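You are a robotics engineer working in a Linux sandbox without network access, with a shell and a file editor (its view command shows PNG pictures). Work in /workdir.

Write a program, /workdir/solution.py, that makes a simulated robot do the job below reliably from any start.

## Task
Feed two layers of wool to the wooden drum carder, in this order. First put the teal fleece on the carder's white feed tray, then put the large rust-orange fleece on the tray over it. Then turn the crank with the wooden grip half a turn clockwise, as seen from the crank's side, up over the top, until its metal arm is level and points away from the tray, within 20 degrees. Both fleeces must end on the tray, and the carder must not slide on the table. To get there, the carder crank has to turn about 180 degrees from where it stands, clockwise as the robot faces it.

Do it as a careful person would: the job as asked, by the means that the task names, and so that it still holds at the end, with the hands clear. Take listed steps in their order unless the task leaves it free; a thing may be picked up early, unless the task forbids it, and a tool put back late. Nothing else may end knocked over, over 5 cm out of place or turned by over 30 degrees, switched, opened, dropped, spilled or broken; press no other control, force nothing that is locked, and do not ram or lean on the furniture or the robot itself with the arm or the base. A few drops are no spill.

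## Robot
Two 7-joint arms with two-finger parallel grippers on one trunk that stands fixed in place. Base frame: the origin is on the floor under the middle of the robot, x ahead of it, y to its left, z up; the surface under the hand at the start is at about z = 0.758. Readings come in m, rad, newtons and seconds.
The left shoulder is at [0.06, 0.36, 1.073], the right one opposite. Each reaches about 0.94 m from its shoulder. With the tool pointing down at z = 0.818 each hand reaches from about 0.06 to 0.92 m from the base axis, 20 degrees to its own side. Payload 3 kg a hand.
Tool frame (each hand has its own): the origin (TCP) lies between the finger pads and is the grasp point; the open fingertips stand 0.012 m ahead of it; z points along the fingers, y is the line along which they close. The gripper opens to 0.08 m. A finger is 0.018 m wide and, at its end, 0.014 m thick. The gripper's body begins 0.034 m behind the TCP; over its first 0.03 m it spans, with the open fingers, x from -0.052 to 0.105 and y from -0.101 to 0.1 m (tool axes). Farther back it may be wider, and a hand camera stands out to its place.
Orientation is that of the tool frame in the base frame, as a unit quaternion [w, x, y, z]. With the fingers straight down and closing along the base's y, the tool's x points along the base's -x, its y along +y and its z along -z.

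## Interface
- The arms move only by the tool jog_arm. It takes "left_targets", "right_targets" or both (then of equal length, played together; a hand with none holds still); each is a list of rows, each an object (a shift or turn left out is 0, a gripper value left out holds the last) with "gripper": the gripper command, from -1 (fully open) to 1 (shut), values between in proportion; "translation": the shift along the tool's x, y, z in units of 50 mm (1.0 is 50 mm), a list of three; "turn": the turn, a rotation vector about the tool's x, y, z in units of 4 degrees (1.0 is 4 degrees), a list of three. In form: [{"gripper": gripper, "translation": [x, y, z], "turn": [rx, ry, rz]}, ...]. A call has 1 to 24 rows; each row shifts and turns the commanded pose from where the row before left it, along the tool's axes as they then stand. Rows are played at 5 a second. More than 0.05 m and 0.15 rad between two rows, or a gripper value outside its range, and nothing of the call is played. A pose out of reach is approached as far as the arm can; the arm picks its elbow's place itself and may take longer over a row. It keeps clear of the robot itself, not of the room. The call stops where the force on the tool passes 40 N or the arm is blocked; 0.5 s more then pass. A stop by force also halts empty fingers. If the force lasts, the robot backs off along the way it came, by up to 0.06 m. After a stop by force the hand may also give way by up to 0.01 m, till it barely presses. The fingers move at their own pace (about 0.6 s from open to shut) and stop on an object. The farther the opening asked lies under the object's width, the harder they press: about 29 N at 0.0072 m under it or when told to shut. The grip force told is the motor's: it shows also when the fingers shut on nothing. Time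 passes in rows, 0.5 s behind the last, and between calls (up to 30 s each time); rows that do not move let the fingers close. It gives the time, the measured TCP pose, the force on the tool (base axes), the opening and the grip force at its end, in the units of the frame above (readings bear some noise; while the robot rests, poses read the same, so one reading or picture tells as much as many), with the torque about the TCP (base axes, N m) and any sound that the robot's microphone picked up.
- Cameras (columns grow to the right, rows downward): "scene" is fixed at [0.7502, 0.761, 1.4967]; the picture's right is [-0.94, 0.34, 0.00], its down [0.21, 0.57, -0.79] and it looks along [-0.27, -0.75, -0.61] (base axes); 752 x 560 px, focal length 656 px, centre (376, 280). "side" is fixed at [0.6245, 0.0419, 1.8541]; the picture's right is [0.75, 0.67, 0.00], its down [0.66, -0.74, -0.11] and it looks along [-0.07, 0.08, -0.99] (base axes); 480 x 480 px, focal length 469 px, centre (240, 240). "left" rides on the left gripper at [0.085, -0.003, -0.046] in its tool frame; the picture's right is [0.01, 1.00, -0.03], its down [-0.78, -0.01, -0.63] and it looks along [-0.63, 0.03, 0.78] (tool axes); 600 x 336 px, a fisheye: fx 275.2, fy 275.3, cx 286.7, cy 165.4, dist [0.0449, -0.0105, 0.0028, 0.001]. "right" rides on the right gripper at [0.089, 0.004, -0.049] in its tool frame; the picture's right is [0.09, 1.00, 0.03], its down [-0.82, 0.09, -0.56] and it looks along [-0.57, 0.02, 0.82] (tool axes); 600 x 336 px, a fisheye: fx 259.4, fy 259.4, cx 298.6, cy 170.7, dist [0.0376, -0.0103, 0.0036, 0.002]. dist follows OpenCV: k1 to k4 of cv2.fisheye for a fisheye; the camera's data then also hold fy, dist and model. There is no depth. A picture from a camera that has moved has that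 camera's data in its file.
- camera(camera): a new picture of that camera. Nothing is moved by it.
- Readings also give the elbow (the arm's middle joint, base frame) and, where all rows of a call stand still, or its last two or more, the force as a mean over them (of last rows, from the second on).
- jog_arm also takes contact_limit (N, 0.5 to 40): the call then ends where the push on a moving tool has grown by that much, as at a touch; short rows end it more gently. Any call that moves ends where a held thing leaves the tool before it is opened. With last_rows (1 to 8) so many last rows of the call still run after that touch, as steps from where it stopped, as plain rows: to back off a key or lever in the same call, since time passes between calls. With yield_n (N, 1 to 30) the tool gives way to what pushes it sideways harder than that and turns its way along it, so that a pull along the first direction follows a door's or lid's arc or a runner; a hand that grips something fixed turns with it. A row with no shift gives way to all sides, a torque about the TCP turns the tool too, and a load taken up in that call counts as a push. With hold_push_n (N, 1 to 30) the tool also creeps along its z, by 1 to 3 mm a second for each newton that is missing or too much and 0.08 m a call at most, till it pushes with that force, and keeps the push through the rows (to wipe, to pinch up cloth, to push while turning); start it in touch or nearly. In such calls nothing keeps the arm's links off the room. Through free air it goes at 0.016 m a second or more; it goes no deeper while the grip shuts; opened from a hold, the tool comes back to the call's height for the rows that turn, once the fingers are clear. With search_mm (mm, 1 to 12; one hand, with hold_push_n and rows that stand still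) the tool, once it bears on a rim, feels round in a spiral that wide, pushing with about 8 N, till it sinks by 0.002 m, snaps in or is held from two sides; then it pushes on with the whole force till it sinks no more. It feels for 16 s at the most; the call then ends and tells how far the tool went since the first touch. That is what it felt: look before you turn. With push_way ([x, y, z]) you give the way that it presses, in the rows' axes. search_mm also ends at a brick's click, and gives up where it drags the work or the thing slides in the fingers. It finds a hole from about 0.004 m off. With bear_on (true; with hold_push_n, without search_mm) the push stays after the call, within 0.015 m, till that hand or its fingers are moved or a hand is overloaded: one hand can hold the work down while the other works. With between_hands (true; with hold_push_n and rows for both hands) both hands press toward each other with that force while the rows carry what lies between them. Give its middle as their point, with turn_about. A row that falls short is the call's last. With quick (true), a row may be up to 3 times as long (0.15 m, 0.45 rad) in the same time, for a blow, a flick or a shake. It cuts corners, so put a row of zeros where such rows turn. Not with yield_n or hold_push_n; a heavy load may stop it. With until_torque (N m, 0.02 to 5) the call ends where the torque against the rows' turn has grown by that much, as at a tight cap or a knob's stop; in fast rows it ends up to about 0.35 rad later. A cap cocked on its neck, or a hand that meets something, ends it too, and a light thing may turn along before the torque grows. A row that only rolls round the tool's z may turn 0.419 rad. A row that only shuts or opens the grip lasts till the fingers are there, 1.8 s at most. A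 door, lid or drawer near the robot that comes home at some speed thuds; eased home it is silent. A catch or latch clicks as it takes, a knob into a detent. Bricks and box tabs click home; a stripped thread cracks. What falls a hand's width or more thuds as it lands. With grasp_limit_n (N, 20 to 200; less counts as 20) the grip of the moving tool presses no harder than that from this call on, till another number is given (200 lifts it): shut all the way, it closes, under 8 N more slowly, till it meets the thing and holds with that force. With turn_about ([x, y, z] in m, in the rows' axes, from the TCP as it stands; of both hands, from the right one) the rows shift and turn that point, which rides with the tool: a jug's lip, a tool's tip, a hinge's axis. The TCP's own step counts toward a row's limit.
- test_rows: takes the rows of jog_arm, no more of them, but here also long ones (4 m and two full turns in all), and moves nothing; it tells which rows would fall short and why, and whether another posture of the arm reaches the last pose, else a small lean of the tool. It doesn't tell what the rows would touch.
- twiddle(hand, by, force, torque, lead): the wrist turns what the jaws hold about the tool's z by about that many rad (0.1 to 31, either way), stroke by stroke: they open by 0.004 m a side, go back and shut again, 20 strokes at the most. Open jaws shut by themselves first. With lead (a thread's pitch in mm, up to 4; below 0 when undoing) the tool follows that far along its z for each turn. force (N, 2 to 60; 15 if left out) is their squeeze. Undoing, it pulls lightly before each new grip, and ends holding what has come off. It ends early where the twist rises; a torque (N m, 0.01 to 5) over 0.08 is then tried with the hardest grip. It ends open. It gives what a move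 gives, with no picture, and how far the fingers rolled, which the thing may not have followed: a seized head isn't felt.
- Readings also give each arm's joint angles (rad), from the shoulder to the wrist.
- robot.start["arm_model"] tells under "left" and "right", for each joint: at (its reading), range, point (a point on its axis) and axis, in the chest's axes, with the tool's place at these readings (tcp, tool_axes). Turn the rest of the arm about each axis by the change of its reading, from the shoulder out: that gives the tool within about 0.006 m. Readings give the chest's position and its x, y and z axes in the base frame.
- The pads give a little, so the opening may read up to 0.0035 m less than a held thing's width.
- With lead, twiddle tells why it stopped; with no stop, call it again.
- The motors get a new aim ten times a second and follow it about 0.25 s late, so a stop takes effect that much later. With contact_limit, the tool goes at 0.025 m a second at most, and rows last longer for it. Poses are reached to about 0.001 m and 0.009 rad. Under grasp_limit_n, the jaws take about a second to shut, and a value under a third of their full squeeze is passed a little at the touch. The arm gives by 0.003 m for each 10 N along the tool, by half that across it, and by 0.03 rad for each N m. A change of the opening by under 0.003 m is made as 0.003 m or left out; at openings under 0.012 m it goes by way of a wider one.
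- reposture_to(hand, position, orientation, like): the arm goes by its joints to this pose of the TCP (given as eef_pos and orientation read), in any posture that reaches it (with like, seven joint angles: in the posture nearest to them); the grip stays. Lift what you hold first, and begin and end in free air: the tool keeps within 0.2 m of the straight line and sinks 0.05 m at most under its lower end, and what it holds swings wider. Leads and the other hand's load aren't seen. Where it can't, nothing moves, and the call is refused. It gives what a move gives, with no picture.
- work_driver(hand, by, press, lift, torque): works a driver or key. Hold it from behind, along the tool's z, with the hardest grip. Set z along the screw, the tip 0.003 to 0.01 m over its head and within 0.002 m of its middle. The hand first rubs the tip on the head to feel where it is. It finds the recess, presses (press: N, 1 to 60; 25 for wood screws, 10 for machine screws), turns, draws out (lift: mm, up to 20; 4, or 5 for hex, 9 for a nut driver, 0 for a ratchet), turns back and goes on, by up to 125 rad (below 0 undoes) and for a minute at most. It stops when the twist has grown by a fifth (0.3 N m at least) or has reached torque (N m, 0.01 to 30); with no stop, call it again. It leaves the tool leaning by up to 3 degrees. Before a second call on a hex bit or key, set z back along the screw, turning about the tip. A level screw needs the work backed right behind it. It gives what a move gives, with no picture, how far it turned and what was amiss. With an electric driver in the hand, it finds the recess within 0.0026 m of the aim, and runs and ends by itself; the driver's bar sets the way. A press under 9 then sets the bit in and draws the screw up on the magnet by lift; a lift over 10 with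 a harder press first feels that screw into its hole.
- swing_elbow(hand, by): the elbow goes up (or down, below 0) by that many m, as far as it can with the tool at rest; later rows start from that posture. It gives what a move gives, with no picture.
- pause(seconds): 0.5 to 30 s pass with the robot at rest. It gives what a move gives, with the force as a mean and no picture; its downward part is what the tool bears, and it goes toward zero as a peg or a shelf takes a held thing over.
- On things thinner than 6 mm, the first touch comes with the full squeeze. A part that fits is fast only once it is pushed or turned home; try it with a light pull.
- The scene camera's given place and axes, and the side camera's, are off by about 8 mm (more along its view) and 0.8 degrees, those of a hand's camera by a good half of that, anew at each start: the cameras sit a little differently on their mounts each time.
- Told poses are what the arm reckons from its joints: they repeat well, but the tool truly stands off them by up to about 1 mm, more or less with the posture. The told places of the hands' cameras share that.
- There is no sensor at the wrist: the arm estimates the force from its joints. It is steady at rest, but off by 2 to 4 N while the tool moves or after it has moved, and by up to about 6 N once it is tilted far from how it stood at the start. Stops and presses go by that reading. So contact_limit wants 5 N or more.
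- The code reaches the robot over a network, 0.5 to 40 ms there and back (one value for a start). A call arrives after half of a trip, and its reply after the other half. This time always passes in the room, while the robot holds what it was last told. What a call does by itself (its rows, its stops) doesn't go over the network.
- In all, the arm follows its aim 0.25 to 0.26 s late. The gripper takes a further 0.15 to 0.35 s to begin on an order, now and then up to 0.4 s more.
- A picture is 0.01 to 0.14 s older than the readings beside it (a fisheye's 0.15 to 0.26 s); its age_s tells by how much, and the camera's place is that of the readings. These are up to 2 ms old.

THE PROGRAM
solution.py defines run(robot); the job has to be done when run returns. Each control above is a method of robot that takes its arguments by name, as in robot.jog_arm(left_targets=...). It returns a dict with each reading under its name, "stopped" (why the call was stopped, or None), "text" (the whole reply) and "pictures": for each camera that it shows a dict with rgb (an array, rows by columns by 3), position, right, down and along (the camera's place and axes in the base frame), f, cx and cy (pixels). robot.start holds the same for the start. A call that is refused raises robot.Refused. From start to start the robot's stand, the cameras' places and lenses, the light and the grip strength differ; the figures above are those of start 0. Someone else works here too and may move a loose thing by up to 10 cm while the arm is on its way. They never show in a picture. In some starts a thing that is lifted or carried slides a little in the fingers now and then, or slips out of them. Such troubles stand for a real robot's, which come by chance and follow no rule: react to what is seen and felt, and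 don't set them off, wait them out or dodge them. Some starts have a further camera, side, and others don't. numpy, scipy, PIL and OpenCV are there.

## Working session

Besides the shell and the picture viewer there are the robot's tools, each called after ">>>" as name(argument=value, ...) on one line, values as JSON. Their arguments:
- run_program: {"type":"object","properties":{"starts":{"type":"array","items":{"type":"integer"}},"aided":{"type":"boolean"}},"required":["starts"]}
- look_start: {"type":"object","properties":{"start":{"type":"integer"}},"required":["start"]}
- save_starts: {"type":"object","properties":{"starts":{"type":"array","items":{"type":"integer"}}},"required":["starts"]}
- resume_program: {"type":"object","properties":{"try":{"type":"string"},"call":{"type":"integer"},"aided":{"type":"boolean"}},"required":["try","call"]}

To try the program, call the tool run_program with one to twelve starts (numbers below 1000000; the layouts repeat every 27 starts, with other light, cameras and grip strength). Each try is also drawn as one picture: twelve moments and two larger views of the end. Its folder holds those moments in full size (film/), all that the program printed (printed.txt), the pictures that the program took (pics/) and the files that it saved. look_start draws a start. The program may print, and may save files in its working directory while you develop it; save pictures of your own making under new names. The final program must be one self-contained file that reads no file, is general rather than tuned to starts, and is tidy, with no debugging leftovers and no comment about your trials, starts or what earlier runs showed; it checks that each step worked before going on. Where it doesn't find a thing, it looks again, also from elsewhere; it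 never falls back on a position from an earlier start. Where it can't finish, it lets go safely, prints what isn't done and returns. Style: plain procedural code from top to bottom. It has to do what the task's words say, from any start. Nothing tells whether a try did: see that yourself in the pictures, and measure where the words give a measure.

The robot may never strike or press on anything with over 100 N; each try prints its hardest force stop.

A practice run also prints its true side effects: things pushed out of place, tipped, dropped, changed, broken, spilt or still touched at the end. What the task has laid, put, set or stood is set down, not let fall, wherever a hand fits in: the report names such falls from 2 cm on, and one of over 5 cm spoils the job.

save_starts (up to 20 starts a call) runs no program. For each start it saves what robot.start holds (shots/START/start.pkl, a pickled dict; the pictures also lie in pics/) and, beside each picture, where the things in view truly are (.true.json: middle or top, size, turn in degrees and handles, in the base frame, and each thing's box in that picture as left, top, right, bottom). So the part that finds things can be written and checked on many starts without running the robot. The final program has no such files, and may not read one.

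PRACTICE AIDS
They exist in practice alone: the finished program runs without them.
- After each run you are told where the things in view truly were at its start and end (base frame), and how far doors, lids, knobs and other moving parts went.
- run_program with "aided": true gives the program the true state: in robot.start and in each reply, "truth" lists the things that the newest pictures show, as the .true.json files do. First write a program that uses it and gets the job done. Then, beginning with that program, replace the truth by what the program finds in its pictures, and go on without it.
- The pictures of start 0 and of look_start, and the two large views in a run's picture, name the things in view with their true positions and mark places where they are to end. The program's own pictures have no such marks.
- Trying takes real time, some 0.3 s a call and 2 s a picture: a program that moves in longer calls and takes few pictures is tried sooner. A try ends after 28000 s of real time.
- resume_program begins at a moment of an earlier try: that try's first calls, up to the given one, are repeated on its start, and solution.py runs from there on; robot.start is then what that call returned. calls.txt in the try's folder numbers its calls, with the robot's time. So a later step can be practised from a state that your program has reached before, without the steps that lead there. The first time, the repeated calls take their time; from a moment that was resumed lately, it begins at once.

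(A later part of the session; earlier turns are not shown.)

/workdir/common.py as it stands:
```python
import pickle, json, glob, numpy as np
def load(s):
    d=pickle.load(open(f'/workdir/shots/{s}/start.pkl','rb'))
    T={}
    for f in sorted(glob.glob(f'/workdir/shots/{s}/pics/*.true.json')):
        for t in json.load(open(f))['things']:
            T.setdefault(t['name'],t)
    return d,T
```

```bash
cd /workdir; mkdir -p v; python3 -c "
from common import *
import cv2
seen=set()
for s in range(40):
    d,T=load(s)
    for n,t in T.items():
        if n not in seen:
            seen.add(n); print(s,t)
for s in range(40):
    d,T=load(s)
    if 'drum carder' in T: print(s,T['drum carder'])
for cam,sz,nc in (('scene',(470,350),4),('side',(380,380),5),('left',(480,269),4),('right',(480,269),4)):
    ims=[cv2.resize(load(s)[0]['pictures'][cam]['rgb'][...,::-1],sz,interpolation=cv2.INTER_AREA) for s in range(20)]
    cv2.imwrite(f'v/m_{cam}.jpg',np.vstack([np.hstack(ims[i:i+nc]) for i in range(0,20,nc)]))
"
```

```text
0 {'name': 'teal wool fleece', 'centre': [0.438, 0.047, 0.761], 'corners': [[0.514, -0.02, 0.761], [0.486, 0.137, 0.761], [0.363, 0.115, 0.761], [0.391, -0.043, 0.761]], 'top_z': 0.761, 'own_corners': [[0.363, 0.115, 0.761], [0.391, -0.043, 0.761], [0.514, -0.02, 0.761], [0.486, 0.137, 0.761]], 'lies_open': 1.0, 'box': [79, -70, 201, 40]}
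0 {'name': 'carder feed tray', 'top': [0.821, 0.225, 0.856], 'size': [0.17, 0.19], 'yaw': -84.0}
0 {'name': 'rust and gold wool fleece', 'centre': [0.409, 0.316, 0.761], 'corners': [[0.516, 0.198, 0.761], [0.488, 0.454, 0.761], [0.303, 0.434, 0.761], [0.331, 0.177, 0.761]], 'top_z': 0.761, 'own_corners': [[0.303, 0.434, 0.761], [0.331, 0.177, 0.761], [0.516, 0.198, 0.761], [0.488, 0.454, 0.761]], 'lies_open': 1.0, 'box': [203, -99, 427, 29]}
0 {'name': 'carder crank', 'centre': [0.711, -0.048, 0.893], 'handles': [[0.649, 0.005, 0.893]], 'moves': 'turns', 'axis': [0.99, 0.11, 0.0], 'pivot': [0.713, -0.074, 0.893], 'now': -130.0, 'shut_open': [0.0, 360.0], 'box': [78, 114, 133, 189]}
0 {'name': 'wooden crank grip', 'centre': [0.648, 0.005, 0.893], 'moves': 'turns', 'axis': [0.99, 0.11, 0.0], 'pivot': [0.654, 0.005, 0.893], 'now': -0.0, 'shut_open': [0.0, 360.0], 'box': [90, 116, 129, 173]}
0 {'name': 'carding drum', 'centre': [0.853, -0.057, 0.892], 'moves': 'turns', 'axis': [0.99, 0.11, 0.0], 'pivot': [0.852, -0.058, 0.893], 'now': -130.0, 'shut_open': [0.0, 360.0], 'box': [48, 182, 178, 298]}
2 {'name': 'small carding roller', 'centre': [0.882, -0.094, 0.901], 'moves': 'turns', 'axis': [1.0, -0.08, 0.0], 'pivot': [0.84, -0.091, 0.901], 'now': 34.9, 'shut_open': [0.0, 360.0], 'box': [121, 150, 224, 312]}
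2 {'name': 'drum carder', 'centre': [0.849, -0.107, 0.873], 'size': [0.58, 0.269, 0.235], 'yaw': -95.0, 'tilt': 0, 'foot_top_z': [0.755, 0.991], 'box': [29, 84, 347, 311]}
8 {'name': 'idler pulley', 'centre': [0.948, -0.231, 0.903], 'moves': 'turns', 'axis': [0.99, 0.11, 0.0], 'pivot': [0.948, -0.231, 0.903], 'now': 124.7, 'shut_open': [0.0, 360.0]}
8 {'name': 'white packing brush', 'centre': [0.782, -0.385, 0.794], 'size': [0.349, 0.047, 0.055], 'yaw': -1.0, 'tilt': 0, 'foot_top_z': [0.766, 0.821], 'box': [41, 95, 75, 176]}
2 {'name': 'drum carder', 'centre': [0.849, -0.107, 0.873], 'size': [0.58, 0.269, 0.235], 'yaw': -95.0, 'tilt': 0, 'foot_top_z': [0.755, 0.991], 'box': [29, 84, 347, 311]}
5 {'name': 'drum carder', 'centre': [0.78, -0.094, 0.878], 'size': [0.58, 0.269, 0.235], 'yaw': -88.0, 'tilt': 0, 'foot_top_z': [0.761, 0.996], 'box': [42, 90, 371, 309]}
8 {'name': 'drum carder', 'centre': [0.793, -0.013, 0.886], 'size': [0.58, 0.269, 0.235], 'yaw': -84.0, 'tilt': 0, 'foot_top_z': [0.768, 1.003], 'box': [51, 56, 388, 303]}
11 {'name': 'drum carder', 'centre': [0.81, -0.071, 0.88], 'size': [0.58, 0.269, 0.235], 'yaw': -84.0, 'tilt': 0, 'foot_top_z': [0.762, 0.997], 'box': [67, 118, 367, 310]}
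13 {'name': 'drum carder', 'centre': [0.768, -0.039, 0.87], 'size': [0.58, 0.269, 0.235], 'yaw': -87.0, 'tilt': 0, 'foot_top_z': [0.752, 0.988], 'box': [-6, 92, 318, 308]}
14 {'name': 'drum carder', 'centre': [0.794, -0.067, 0.868], 'size': [0.58, 0.269, 0.235], 'yaw': -91.0, 'tilt': 0, 'foot_top_z': [0.75, 0.986], 'box': [7, 116, 310, 310]}
15 {'name': 'drum carder', 'centre': [0.788, -0.037, 0.886], 'size': [0.58, 0.269, 0.235], 'yaw': -95.0, 'tilt': 0, 'foot_top_z': [0.769, 1.004], 'box': [32, 111, 315, 307]}
16 {'name': 'drum carder', 'centre': [0.813, -0.123, 0.887], 'size': [0.58, 0.269, 0.235], 'yaw': -88.0, 'tilt': 0, 'foot_top_z': [0.77, 1.005], 'box': [76, 128, 321, 297]}
17 {'name': 'drum carder', 'centre': [0.806, 0.018, 0.877], 'size': [0.58, 0.269, 0.235], 'yaw': -84.0, 'tilt': 0, 'foot_top_z': [0.76, 0.995], 'box': [74, 81, 378, 279]}
21 {'name': 'drum carder', 'centre': [0.777, -0.062, 0.873], 'size': [0.58, 0.269, 0.235], 'yaw': -86.0, 'tilt': 0, 'foot_top_z': [0.756, 0.991], 'box': [62, 65, 369, 283]}
22 {'name': 'drum carder', 'centre': [0.777, -0.094, 0.883], 'size': [0.58, 0.269, 0.235], 'yaw': -88.0, 'tilt': 0, 'foot_top_z': [0.765, 1.001], 'box': [3, 68, 359, 320]}
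24 {'name': 'drum carder', 'centre': [0.777, -0.037, 0.882], 'size': [0.58, 0.269, 0.235], 'yaw': -86.0, 'tilt': 0, 'foot_top_z': [0.764, 1.0], 'box': [50, 106, 327, 296]}
25 {'name': 'drum carder', 'centre': [0.762, -0.087, 0.872], 'size': [0.58, 0.269, 0.235], 'yaw': -88.0, 'tilt': 0, 'foot_top_z': [0.755, 0.99], 'box': [57, 102, 347, 301]}
26 {'name': 'drum carder', 'centre': [0.777, -0.047, 0.882], 'size': [0.58, 0.269, 0.235], 'yaw': -87.0, 'tilt': 0, 'foot_top_z': [0.765, 1.0], 'box': [44, 58, 336, 283]}
30 {'name': 'drum carder', 'centre': [0.784, -0.051, 0.871], 'size': [0.58, 0.269, 0.235], 'yaw': -84.0, 'tilt': 0, 'foot_top_z': [0.753, 0.988], 'box': [-15, 63, 326, 320]}
31 {'name': 'drum carder', 'centre': [0.805, -0.128, 0.885], 'size': [0.58, 0.269, 0.235], 'yaw': -89.0, 'tilt': 0, 'foot_top_z': [0.767, 1.003], 'box': [21, 122, 315, 332]}
34 {'name': 'drum carder', 'centre': [0.765, -0.257, 0.883], 'size': [0.58, 0.269, 0.235], 'yaw': -95.0, 'tilt': 0, 'foot_top_z': [0.765, 1.001], 'box': [11, 114, 305, 323]}
35 {'name': 'drum carder', 'centre': [0.793, -0.013, 0.886], 'size': [0.58, 0.269, 0.235], 'yaw': -84.0, 'tilt': 0, 'foot_top_z': [0.768, 1.003], 'box': [44, 141, 372, 364]}
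39 {'name': 'drum carder', 'centre': [0.755, -0.121, 0.874], 'size': [0.58, 0.269, 0.235], 'yaw': -90.0, 'tilt': 0, 'foot_top_z': [0.756, 0.992], 'box': [-21, 69, 285, 315]}
```

View /workdir/v/m_scene.jpg

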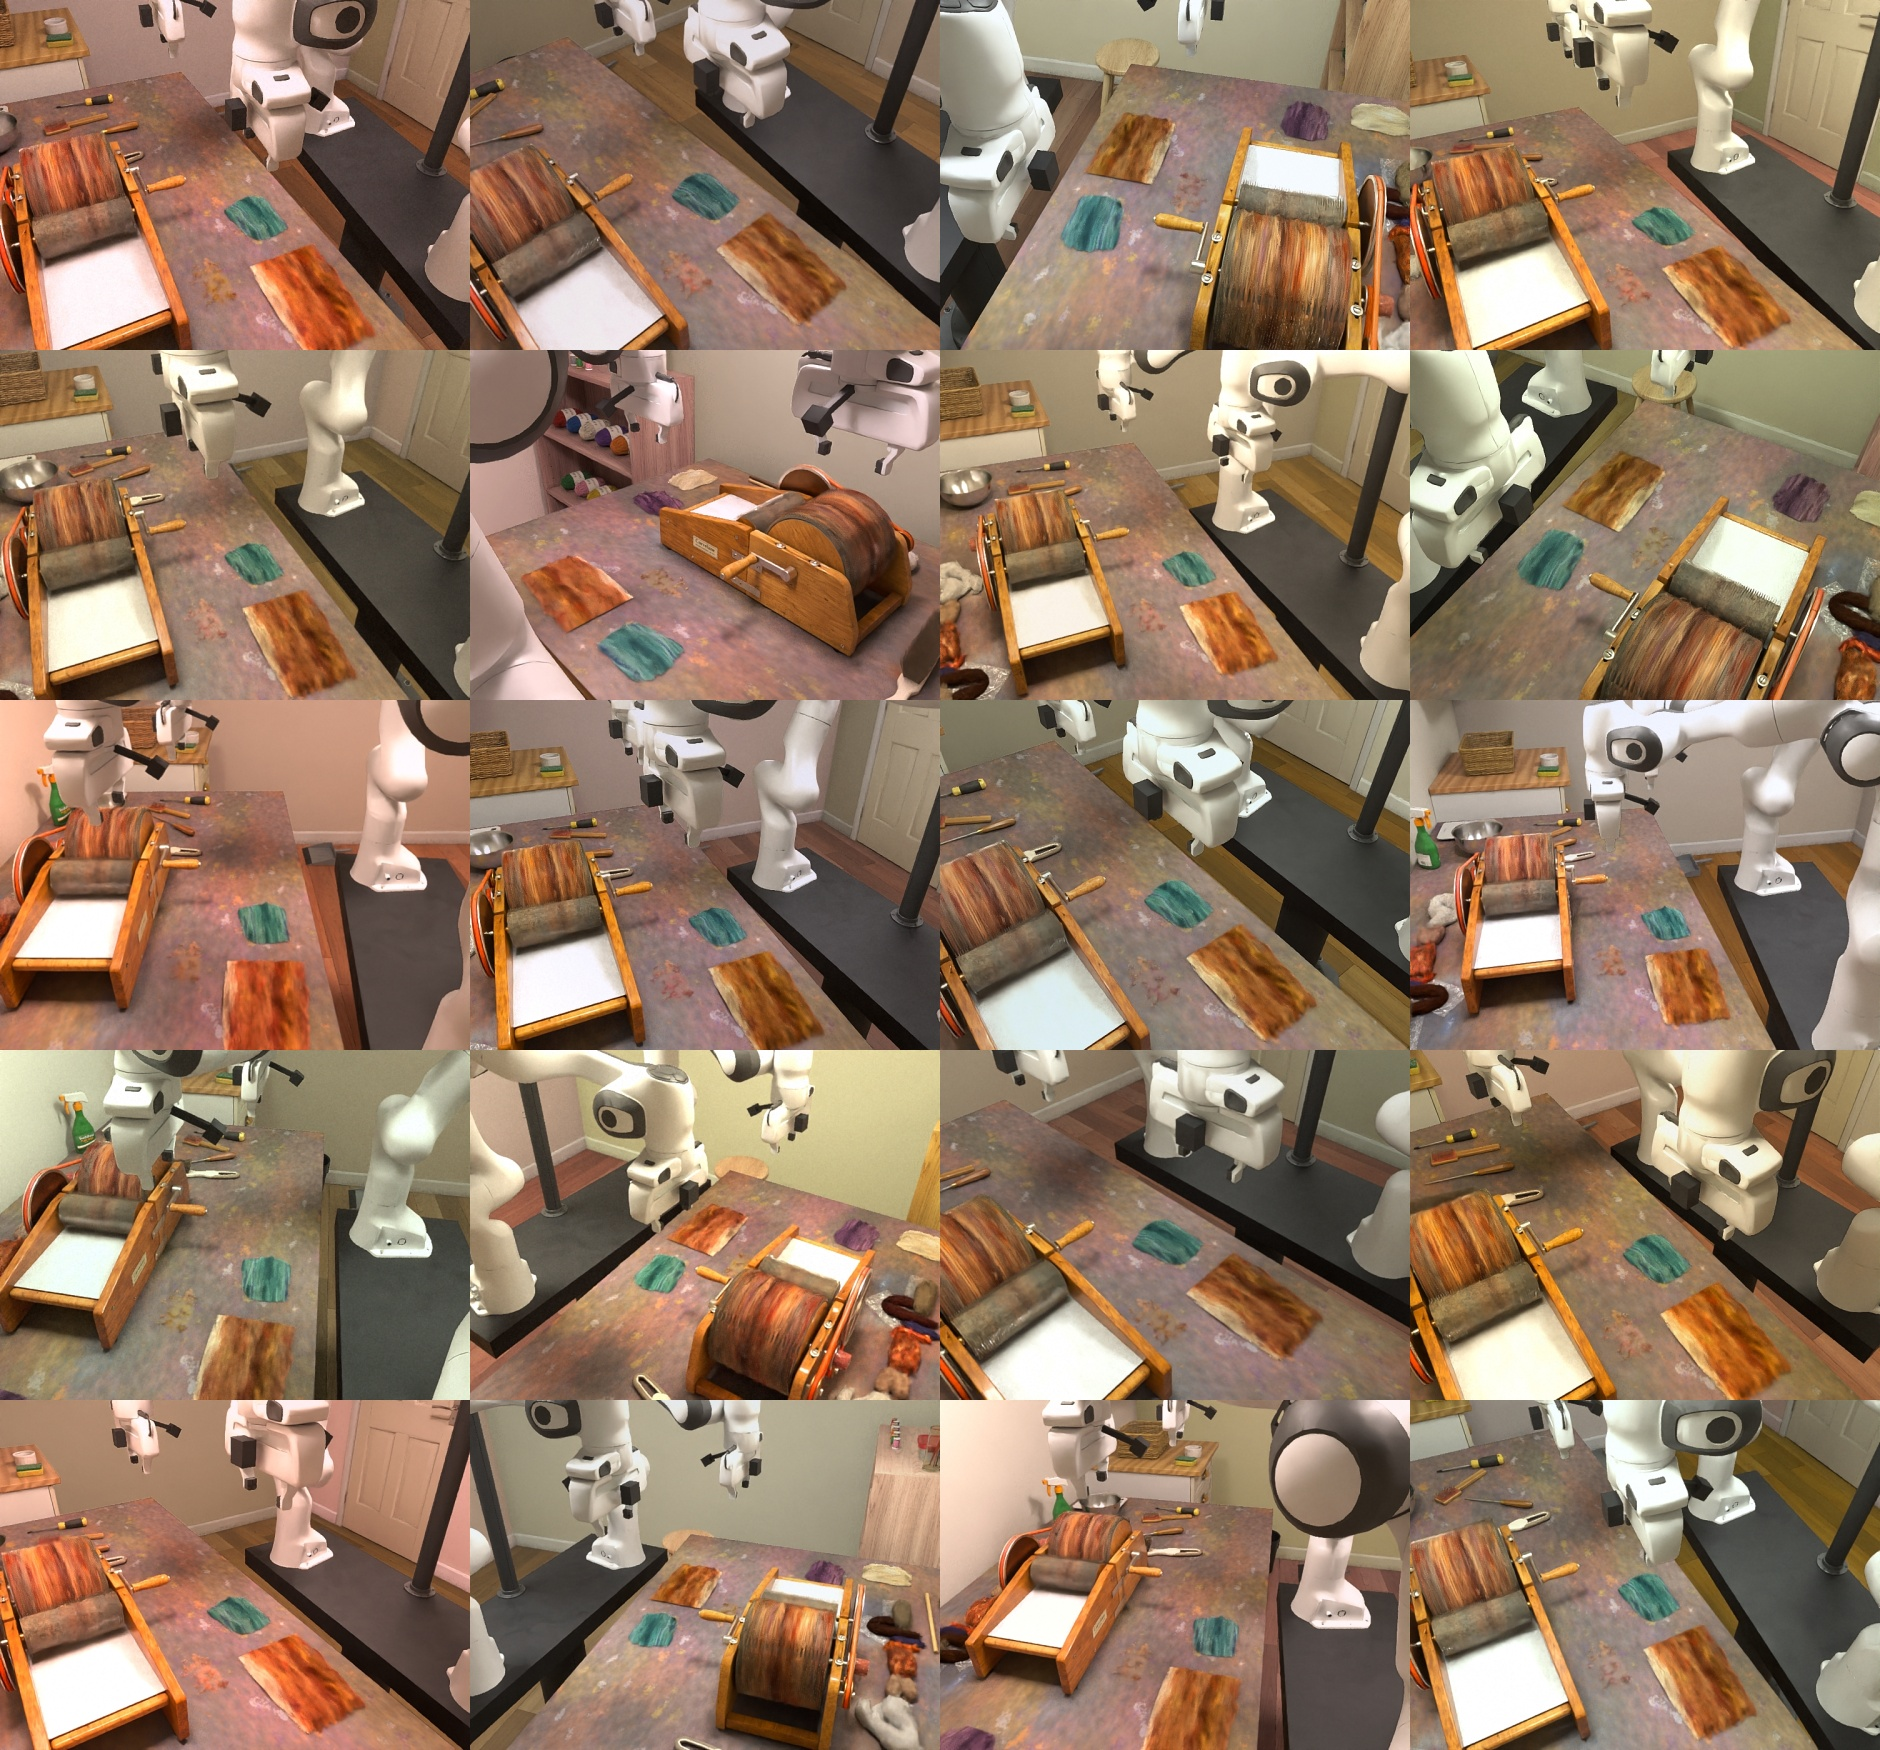

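View /workdir/v/m_side.jpg

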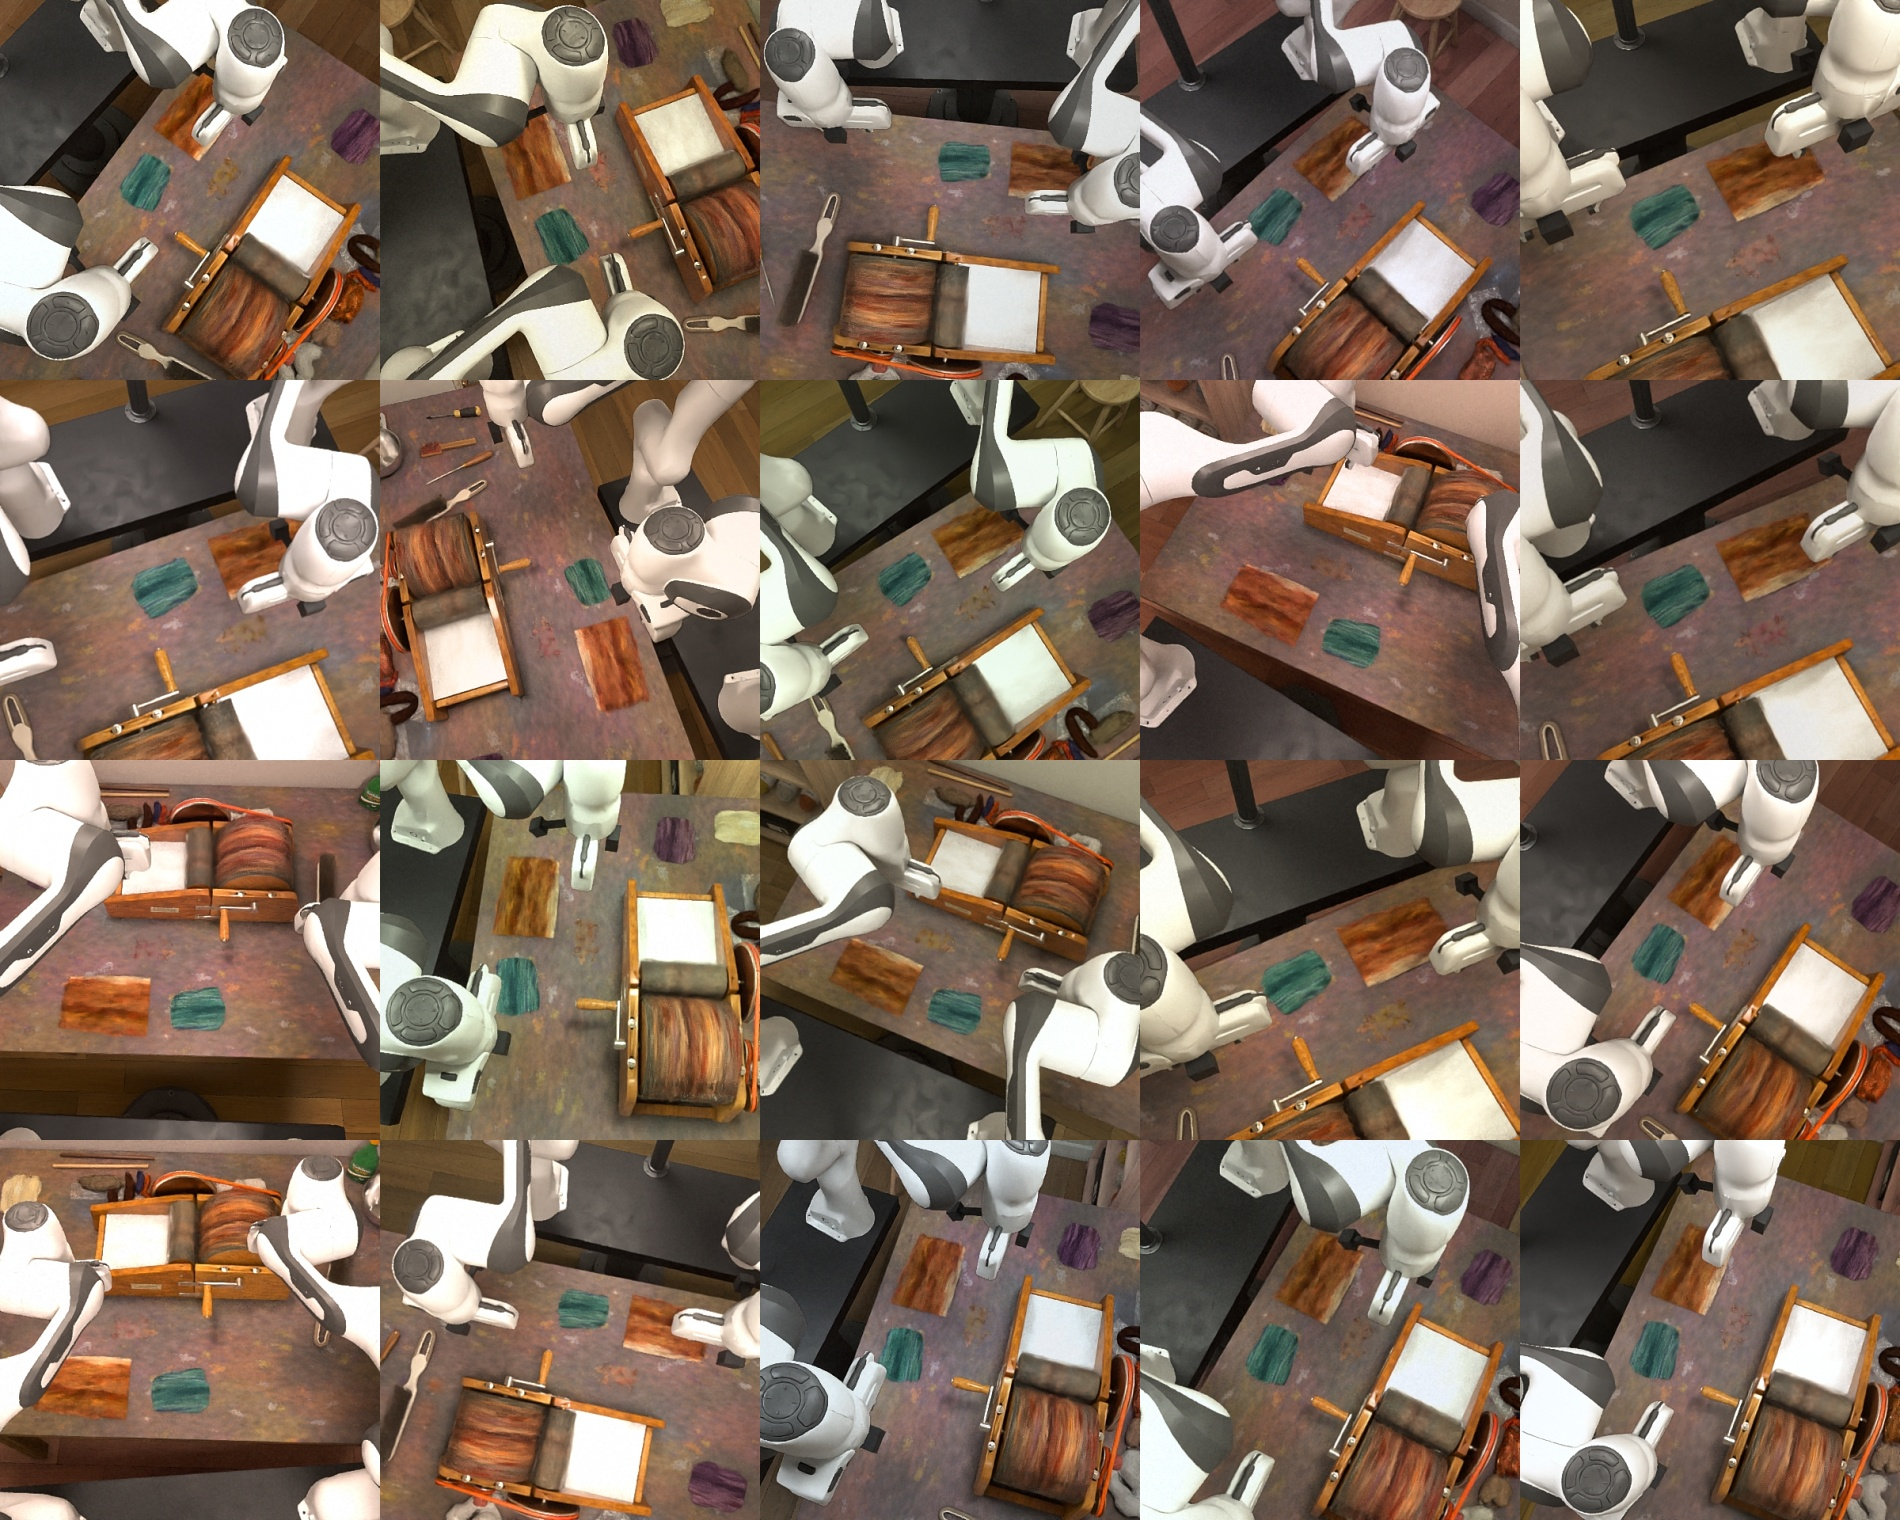

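```bash
cd /workdir; python3 -c "
from common import *
import cv2
a=load(5)[0]['pictures']['scene']['rgb'][150:520,280:752,::-1]
b=load(8)[0]['pictures']['scene']['rgb'][150:520,0:472,::-1]
c=load(12)[0]['pictures']['scene']['rgb'][150:520,0:472,::-1]
d=load(30)[0]['pictures']['scene']['rgb'][:,:,::-1]
d=cv2.resize(d,(472,370))
cv2.imwrite('v/a.jpg',cv2.resize(np.vstack([np.hstack([a,b]),np.hstack([c,d])]),None,fx=1.8,fy=1.8,interpolation=cv2.INTER_CUBIC))
"
```

```text
(no output)
```

View /workdir/v/a.jpg

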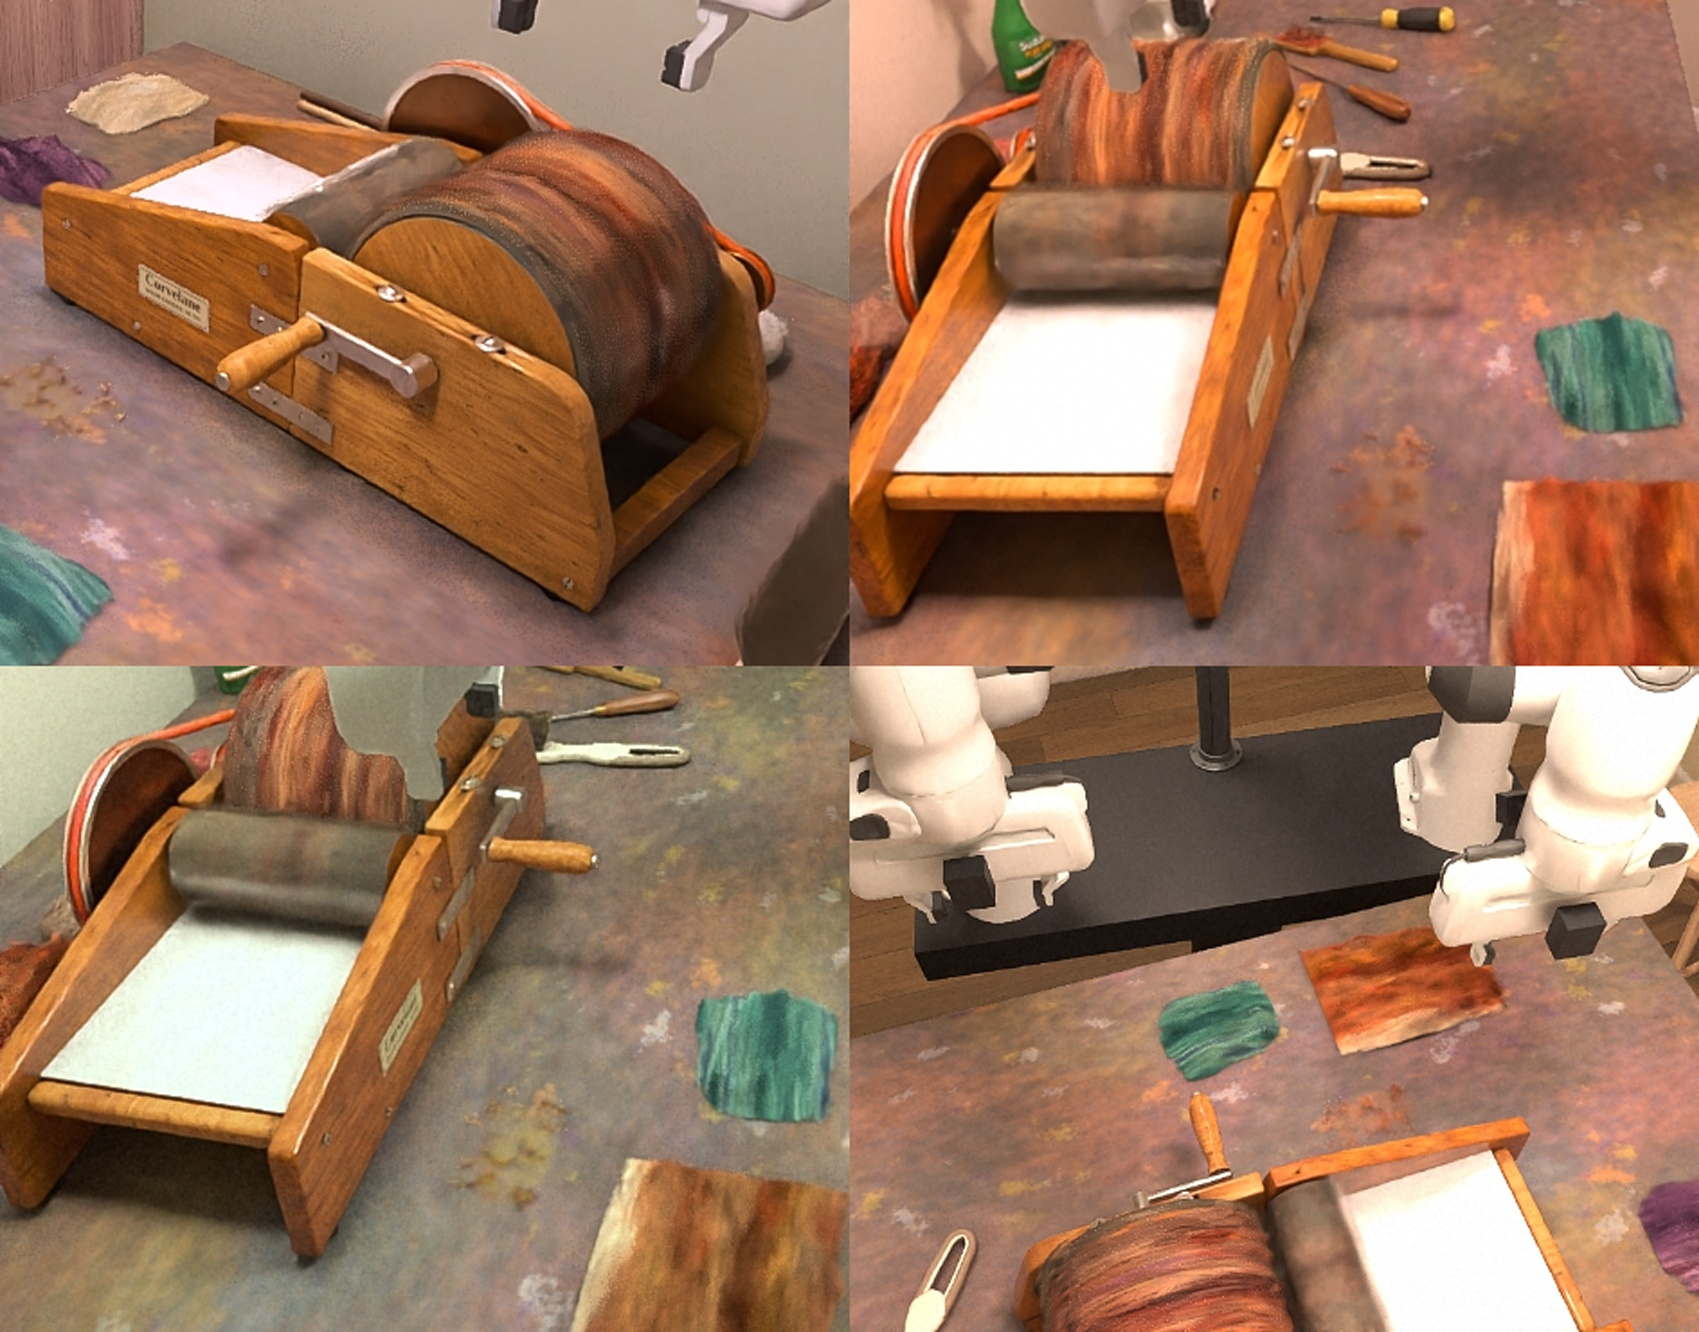

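```bash
cd /workdir; cat > lib_dev.py <<'E'
import pickle, json
import numpy as np
from scipy.spatial.transform import Rotation

STATE = {}
UP = np.array([0.0, 0.0, 1.0])


def note(reply):
    STATE.update({k: v for k, v in reply.items() if k != "pictures"})
    return reply


def pose(hand):
    w, x, y, z = STATE[hand + "_orientation"]
    return np.array(STATE[hand + "_eef_pos"], float), Rotation.from_quat([x, y, z, w]).as_matrix()


def rot(axis, degrees):
    axis = np.asarray(axis, float)
    return Rotation.from_rotvec(axis / np.linalg.norm(axis) * np.radians(degrees)).as_matrix()


DOWN = np.diag([-1.0, 1.0, -1.0])


def rows_through(hand, poses, step=0.04, turn=0.13):
    p, R = pose(hand)
    rows = []
    for q, Q in poses:
        w = Rotation.from_matrix(R.T @ Q).as_rotvec()
        n = max(1, int(np.ceil(max(np.linalg.norm(q - p) / step, np.linalg.norm(w) / turn))))
        for i in range(n):
            Ri = R @ Rotation.from_rotvec(w * i / n).as_matrix()
            rows.append({"translation": (Ri.T @ (q - p) / n / 0.05).tolist(), "turn": (np.degrees(w) / n / 4).tolist()})
        p, R = np.array(q, float), Q
    return rows


def move(robot, hand, poses, step=0.04, turn=0.13, grip=None, **kw):
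    rows = rows_through(hand, [(np.array(p, float), R) for p, R in poses], step, turn)
    if grip is not None:
        rows[0]["gripper"] = grip
    for i in range(0, len(rows), 24):
        r = note(robot.jog_arm(**{hand + "_targets": rows[i:i + 24]}, **kw))
        if r["stopped"]:
            break
    p, R = pose(hand)
    print(f"t={STATE['clock']} move {hand} at {p} err {np.round(p - poses[-1][0], 4)} ang {np.degrees(Rotation.from_matrix(R.T @ poses[-1][1]).magnitude()):.1f} F {STATE[hand + '_wrist_force']} w {STATE[hand + '_gripper_width']} stop {r['stopped']} q {STATE[hand + '_joint angles']}")
    return r


def grip(robot, hand, g, n=1, **kw):
    r = note(robot.jog_arm(**{hand + "_targets": [{"gripper": g}] * n}, **kw))
    print(f"t={STATE['clock']} grip {g} at {pose(hand)[0]} F {STATE[hand + '_wrist_force']} w {STATE[hand + '_gripper_width']} gf {STATE[hand + '_grasp_force']} stop {r['stopped']}")
    return r


SHOTS = []


def shot(robot, cam, tag=""):
    r = robot.camera(camera=cam)
    SHOTS.append(dict(tag=tag, cam=cam, pic=r["pictures"][cam], truth=r.get("truth"), state={k: v for k, v in STATE.items() if k not in ("truth", "text", "arm_model")}))
    pickle.dump(SHOTS, open("shots.pkl", "wb"))
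    return r


def truth(r):
    return {t["name"]: t for t in (r.get("truth") or [])}
E
cat > exp1.py <<'E'

def run(robot):
    note(robot.start)
    print(type(robot.start["truth"]), str(robot.start["truth"])[:300])
    T = truth(robot.start)
    c = np.array(T["teal wool fleece"]["centre"])
    tray = np.array(T["carder feed tray"]["top"])
    yaw = T["carder feed tray"]["yaw"] + 90
    R = rot(UP, yaw) @ DOWN
    r = move(robot, "right", [([0.42, -0.42, 1.15], DOWN)])
    print(r["text"], list(r["pictures"]), list(r))
    move(robot, "left", [(c + [0, 0, 0.15], R)])
    r = shot(robot, "left")
    print(r["text"], list(r))
    move(robot, "left", [(c + [0, 0, 0.03], R)])
    r = move(robot, "left", [(c + [0, 0, -0.01], R)], step=0.004, contact_limit=6)
    print(r["text"])
    shot(robot, "left")
    r = grip(robot, "left", 1, n=6, hold_push_n=5)
    print(r["text"])
    shot(robot, "left"); shot(robot, "scene")
    move(robot, "left", [(c + [0, 0, 0.07], R)], step=0.02)
    shot(robot, "left"); print(truth(shot(robot, "scene")).get("teal wool fleece"))
    move(robot, "left", [(c + [0, 0, 0.28], R)])
    shot(robot, "left"); print(truth(shot(robot, "scene")).get("teal wool fleece"))
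    move(robot, "left", [(tray + [0, 0.02, 0.18], R)])
    shot(robot, "left"); print(truth(shot(robot, "scene")).get("teal wool fleece"))
    move(robot, "left", [(tray + [0, 0.02, 0.08], R)], step=0.02)
    shot(robot, "left"); print(truth(shot(robot, "scene")).get("teal wool fleece"))
    move(robot, "left", [(tray + [0, 0.02, 0.02], R)], step=0.005, contact_limit=6)
    shot(robot, "left"); print(truth(shot(robot, "scene")).get("teal wool fleece"))
    grip(robot, "left", -1)
    move(robot, "left", [(tray + [0, 0.02, 0.2], R)], step=0.02)
    shot(robot, "left"); print(truth(shot(robot, "scene")).get("teal wool fleece"))
    c = np.array(T["rust and gold wool fleece"]["centre"])
    move(robot, "left", [(c + [0, 0, 0.28], R), (c + [0, 0, 0.03], R)])
    r = move(robot, "left", [(c + [0, 0, -0.01], R)], step=0.004, contact_limit=6)
    r = grip(robot, "left", 1, n=6, hold_push_n=5)
    n = "rust and gold wool fleece"
    move(robot, "left", [(c + [0, 0, 0.32], R)], step=0.025)
    shot(robot, "left"); print(truth(shot(robot, "scene")).get(n))
    move(robot, "left", [(tray + [0, 0.02, 0.22], R)])
    shot(robot, "left"); print(truth(shot(robot, "scene")).get(n))
    move(robot, "left", [(tray + [0, 0.02, 0.08], R)], step=0.02)
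    shot(robot, "left"); print(truth(shot(robot, "scene")).get(n))
    move(robot, "left", [(tray + [0, 0.02, 0.03], R)], step=0.005, contact_limit=6)
    shot(robot, "left"); print(truth(shot(robot, "scene")).get(n))
    grip(robot, "left", -1)
    move(robot, "left", [(tray + [0, 0.02, 0.2], R), (tray + [-0.3, 0.1, 0.25], R)], step=0.03)
    shot(robot, "left"); print(truth(shot(robot, "scene")).get(n))
E
cat lib_dev.py exp1.py > solution.py
```

```text
(no output)
```

>>> run_program(starts=[8], aided=true)

```text
start 8: the program ran to its end; ended at 54 s after 47 calls; force stops 0; side effects: none; picture: runs/003_start8/film.png
truly, at the start (base frame, m): teal wool fleece middle [0.384, -0.048, 0.771], its own corners [[0.308, 0.019, 0.771], [0.337, -0.138, 0.771], [0.46, -0.116, 0.771], [0.431, 0.042, 0.771]], 100% lying open; carder feed tray top [0.767, 0.13, 0.867], turned -84.0 degrees; rust and gold wool fleece middle [0.354, 0.22, 0.771], its own corners [[0.247, 0.338, 0.771], [0.276, 0.081, 0.771], [0.461, 0.102, 0.771], [0.432, 0.359, 0.771]], 100% lying open; carder crank middle [0.657, -0.143, 0.903], turned to -130.0 degrees (shut 0.0, open 360.0); wooden crank grip middle [0.594, -0.09, 0.903], turned to -0.0 degrees (shut 0.0, open 360.0); carding drum middle [0.799, -0.152, 0.902], turned to -130.0 degrees (shut 0.0, open 360.0); small carding roller middle [0.822, 0.006, 0.914], turned to 34.9 degrees (shut 0.0, open 360.0); drum carder middle [0.793, -0.013, 0.886], turned -84.0 degrees; idler pulley middle [0.948, -0.231, 0.903], turned to 124.7 degrees (shut 0.0, open 360.0); white packing brush middle [0.782, -0.385, 0.794], turned -1.0 degrees
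truly, at the end (base frame, m): teal wool fleece middle [0.754, 0.146, 0.87], its own corners [[0.663, 0.183, 0.869], [0.741, 0.047, 0.869], [0.848, 0.109, 0.869], [0.767, 0.247, 0.87]], 100% lying open; carder feed tray top [0.767, 0.13, 0.867], turned -84.0 degrees; rust and gold wool fleece middle [0.769, 0.156, 0.894], its own corners [[0.67, 0.171, 0.875], [0.679, 0.124, 0.872], [0.858, 0.168, 0.869], [0.855, 0.172, 0.869]], 49% lying open; carder crank middle [0.657, -0.143, 0.903], turned to -130.0 degrees (shut 0.0, open 360.0); wooden crank grip middle [0.594, -0.09, 0.903], turned to -0.0 degrees (shut 0.0, open 360.0)
truly, parts that move: carder crank turns from 0 (shut) to 360 (open) degrees: -130 at the start, -130 to -130 on the way, -130 at the end; wooden crank grip turns from 0 (shut) to 360 (open) degrees: -0 at the start, -0 to -0 on the way, -0 at the end; carding drum turns from 0 (shut) to 360 (open) degrees: -130 at the start, -130 to -130 on the way, -130 at the end; small carding roller turns from 0 (shut) to 360 (open) degrees: 34.9 at the start, 34.9 to 34.9 on the way, 34.9 at the end; idler pulley turns from 0 (shut) to 360 (open) degrees: 124.7 at the start, 124.7 to 124.7 on the way, 124.7 at the end
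542 0.22   1.0892] err [ 0.0002  0.     -0.0018] ang 0.1 F [-1.2, -0.1, -1.7] w 0.0043 stop None q [0.22, -0.742, 0.195, 2.681, 0.143, 1.199, 0.419]
{'name': 'rust and gold wool fleece', 'centre': [0.353, 0.222, 1.045], 'corners': [[0.44, 0.258, 0.987], [0.261, 0.251, 0.989], [0.272, 0.181, 1.033], [0.439, 0.194, 1.047]], 'top_z': 1.109, 'own_corners': [[0.261, 0.251, 0.989], [0.271, 0.185, 0.982], [0.44, 0.197, 0.983], [0.44, 0.258, 0.987]], 'lies_open': 0.18}
t=42.6 move left at [0.7673 0.1495 1.0868] err [ 0.0003 -0.0005 -0.0002] ang 0.3 F [-0.1, -0.3, 1.1] w 0.0043 stop None q [0.18, 0.665, 0.175, 1.066, -0.106, 1.419, 0.442]
{'name': 'rust and gold wool fleece', 'centre': [0.766, 0.151, 1.043], 'corners': [[0.853, 0.189, 0.985], [0.675, 0.18, 0.987], [0.684, 0.111, 1.044], [0.852, 0.122, 1.057]], 'top_z': 1.107, 'own_corners': [[0.675, 0.18, 0.987], [0.683, 0.117, 0.98], [0.853, 0.127, 0.98], [0.853, 0.189, 0.985]], 'lies_open': 0.18}
t=44.6 move left at [0.7674 0.1496 0.9464] err [ 0.0004 -0.0004 -0.0006] ang 0.3 F [-1.3, -0.5, -0.5] w 0.0043 stop None q [0.175, 0.726, 0.159, 1.326, -0.119, 1.094, 0.454]
{'name': 'rust and gold wool fleece', 'centre': [0.768, 0.153, 0.916], 'corners': [[0.859, 0.133, 0.928], [0.853, 0.197, 0.9], [0.676, 0.198, 0.889], [0.696, 0.088, 0.9]], 'top_z': 0.977, 'own_corners': [[0.673, 0.179, 0.874], [0.683, 0.117, 0.871], [0.855, 0.133, 0.869], [0.856, 0.176, 0.869]], 'lies_open': 0.31}
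t=47.2 move left at [0.7673 0.1508 0.8972] err [0.0003 0.0008 0.0002] ang 0.4 F [-1.6, -0.5, -0.5] w 0.0043 stop None q [0.178, 0.784, 0.15, 1.356, -0.127, 1.007, 0.45]
{'name': 'rust and gold wool fleece', 'centre': [0.768, 0.154, 0.89], 'corners': [[0.864, 0.126, 0.888], [0.852, 0.209, 0.879], [0.677, 0.206, 0.888], [0.7, 0.079, 0.887]], 'top_z': 0.945, 'own_corners': [[0.672, 0.176, 0.875], [0.682, 0.118, 0.873], [0.859, 0.168, 0.869], [0.856, 0.175, 0.869]], 'lies_open': 0.4}
t=48.8 grip -1 at [0.7671 0.1506 0.8972] F [-2.0, -0.4, -1.6] w 0.08 gf 0.1 stop None
t=53.5 move left at [0.4669 0.2309 1.1171] err [-0.0001  0.0009  0.0001] ang 0.2 F [0.3, -1.0, -0.9] w 0.08 stop None q [0.133, -0.405, 0.155, 2.367, 0.07, 1.176, 0.356]
{'name': 'rust and gold wool fleece', 'centre': [0.769, 0.156, 0.894], 'corners': [[0.867, 0.114, 0.89], [0.854, 0.217, 0.894], [0.67, 0.21, 0.891], [0.692, 0.078, 0.88]], 'top_z': 0.925, 'own_corners': [[0.67, 0.171, 0.875], [0.679, 0.124, 0.872], [0.858, 0.168, 0.869], [0.855, 0.172, 0.869]], 'lies_open': 0.49}
```

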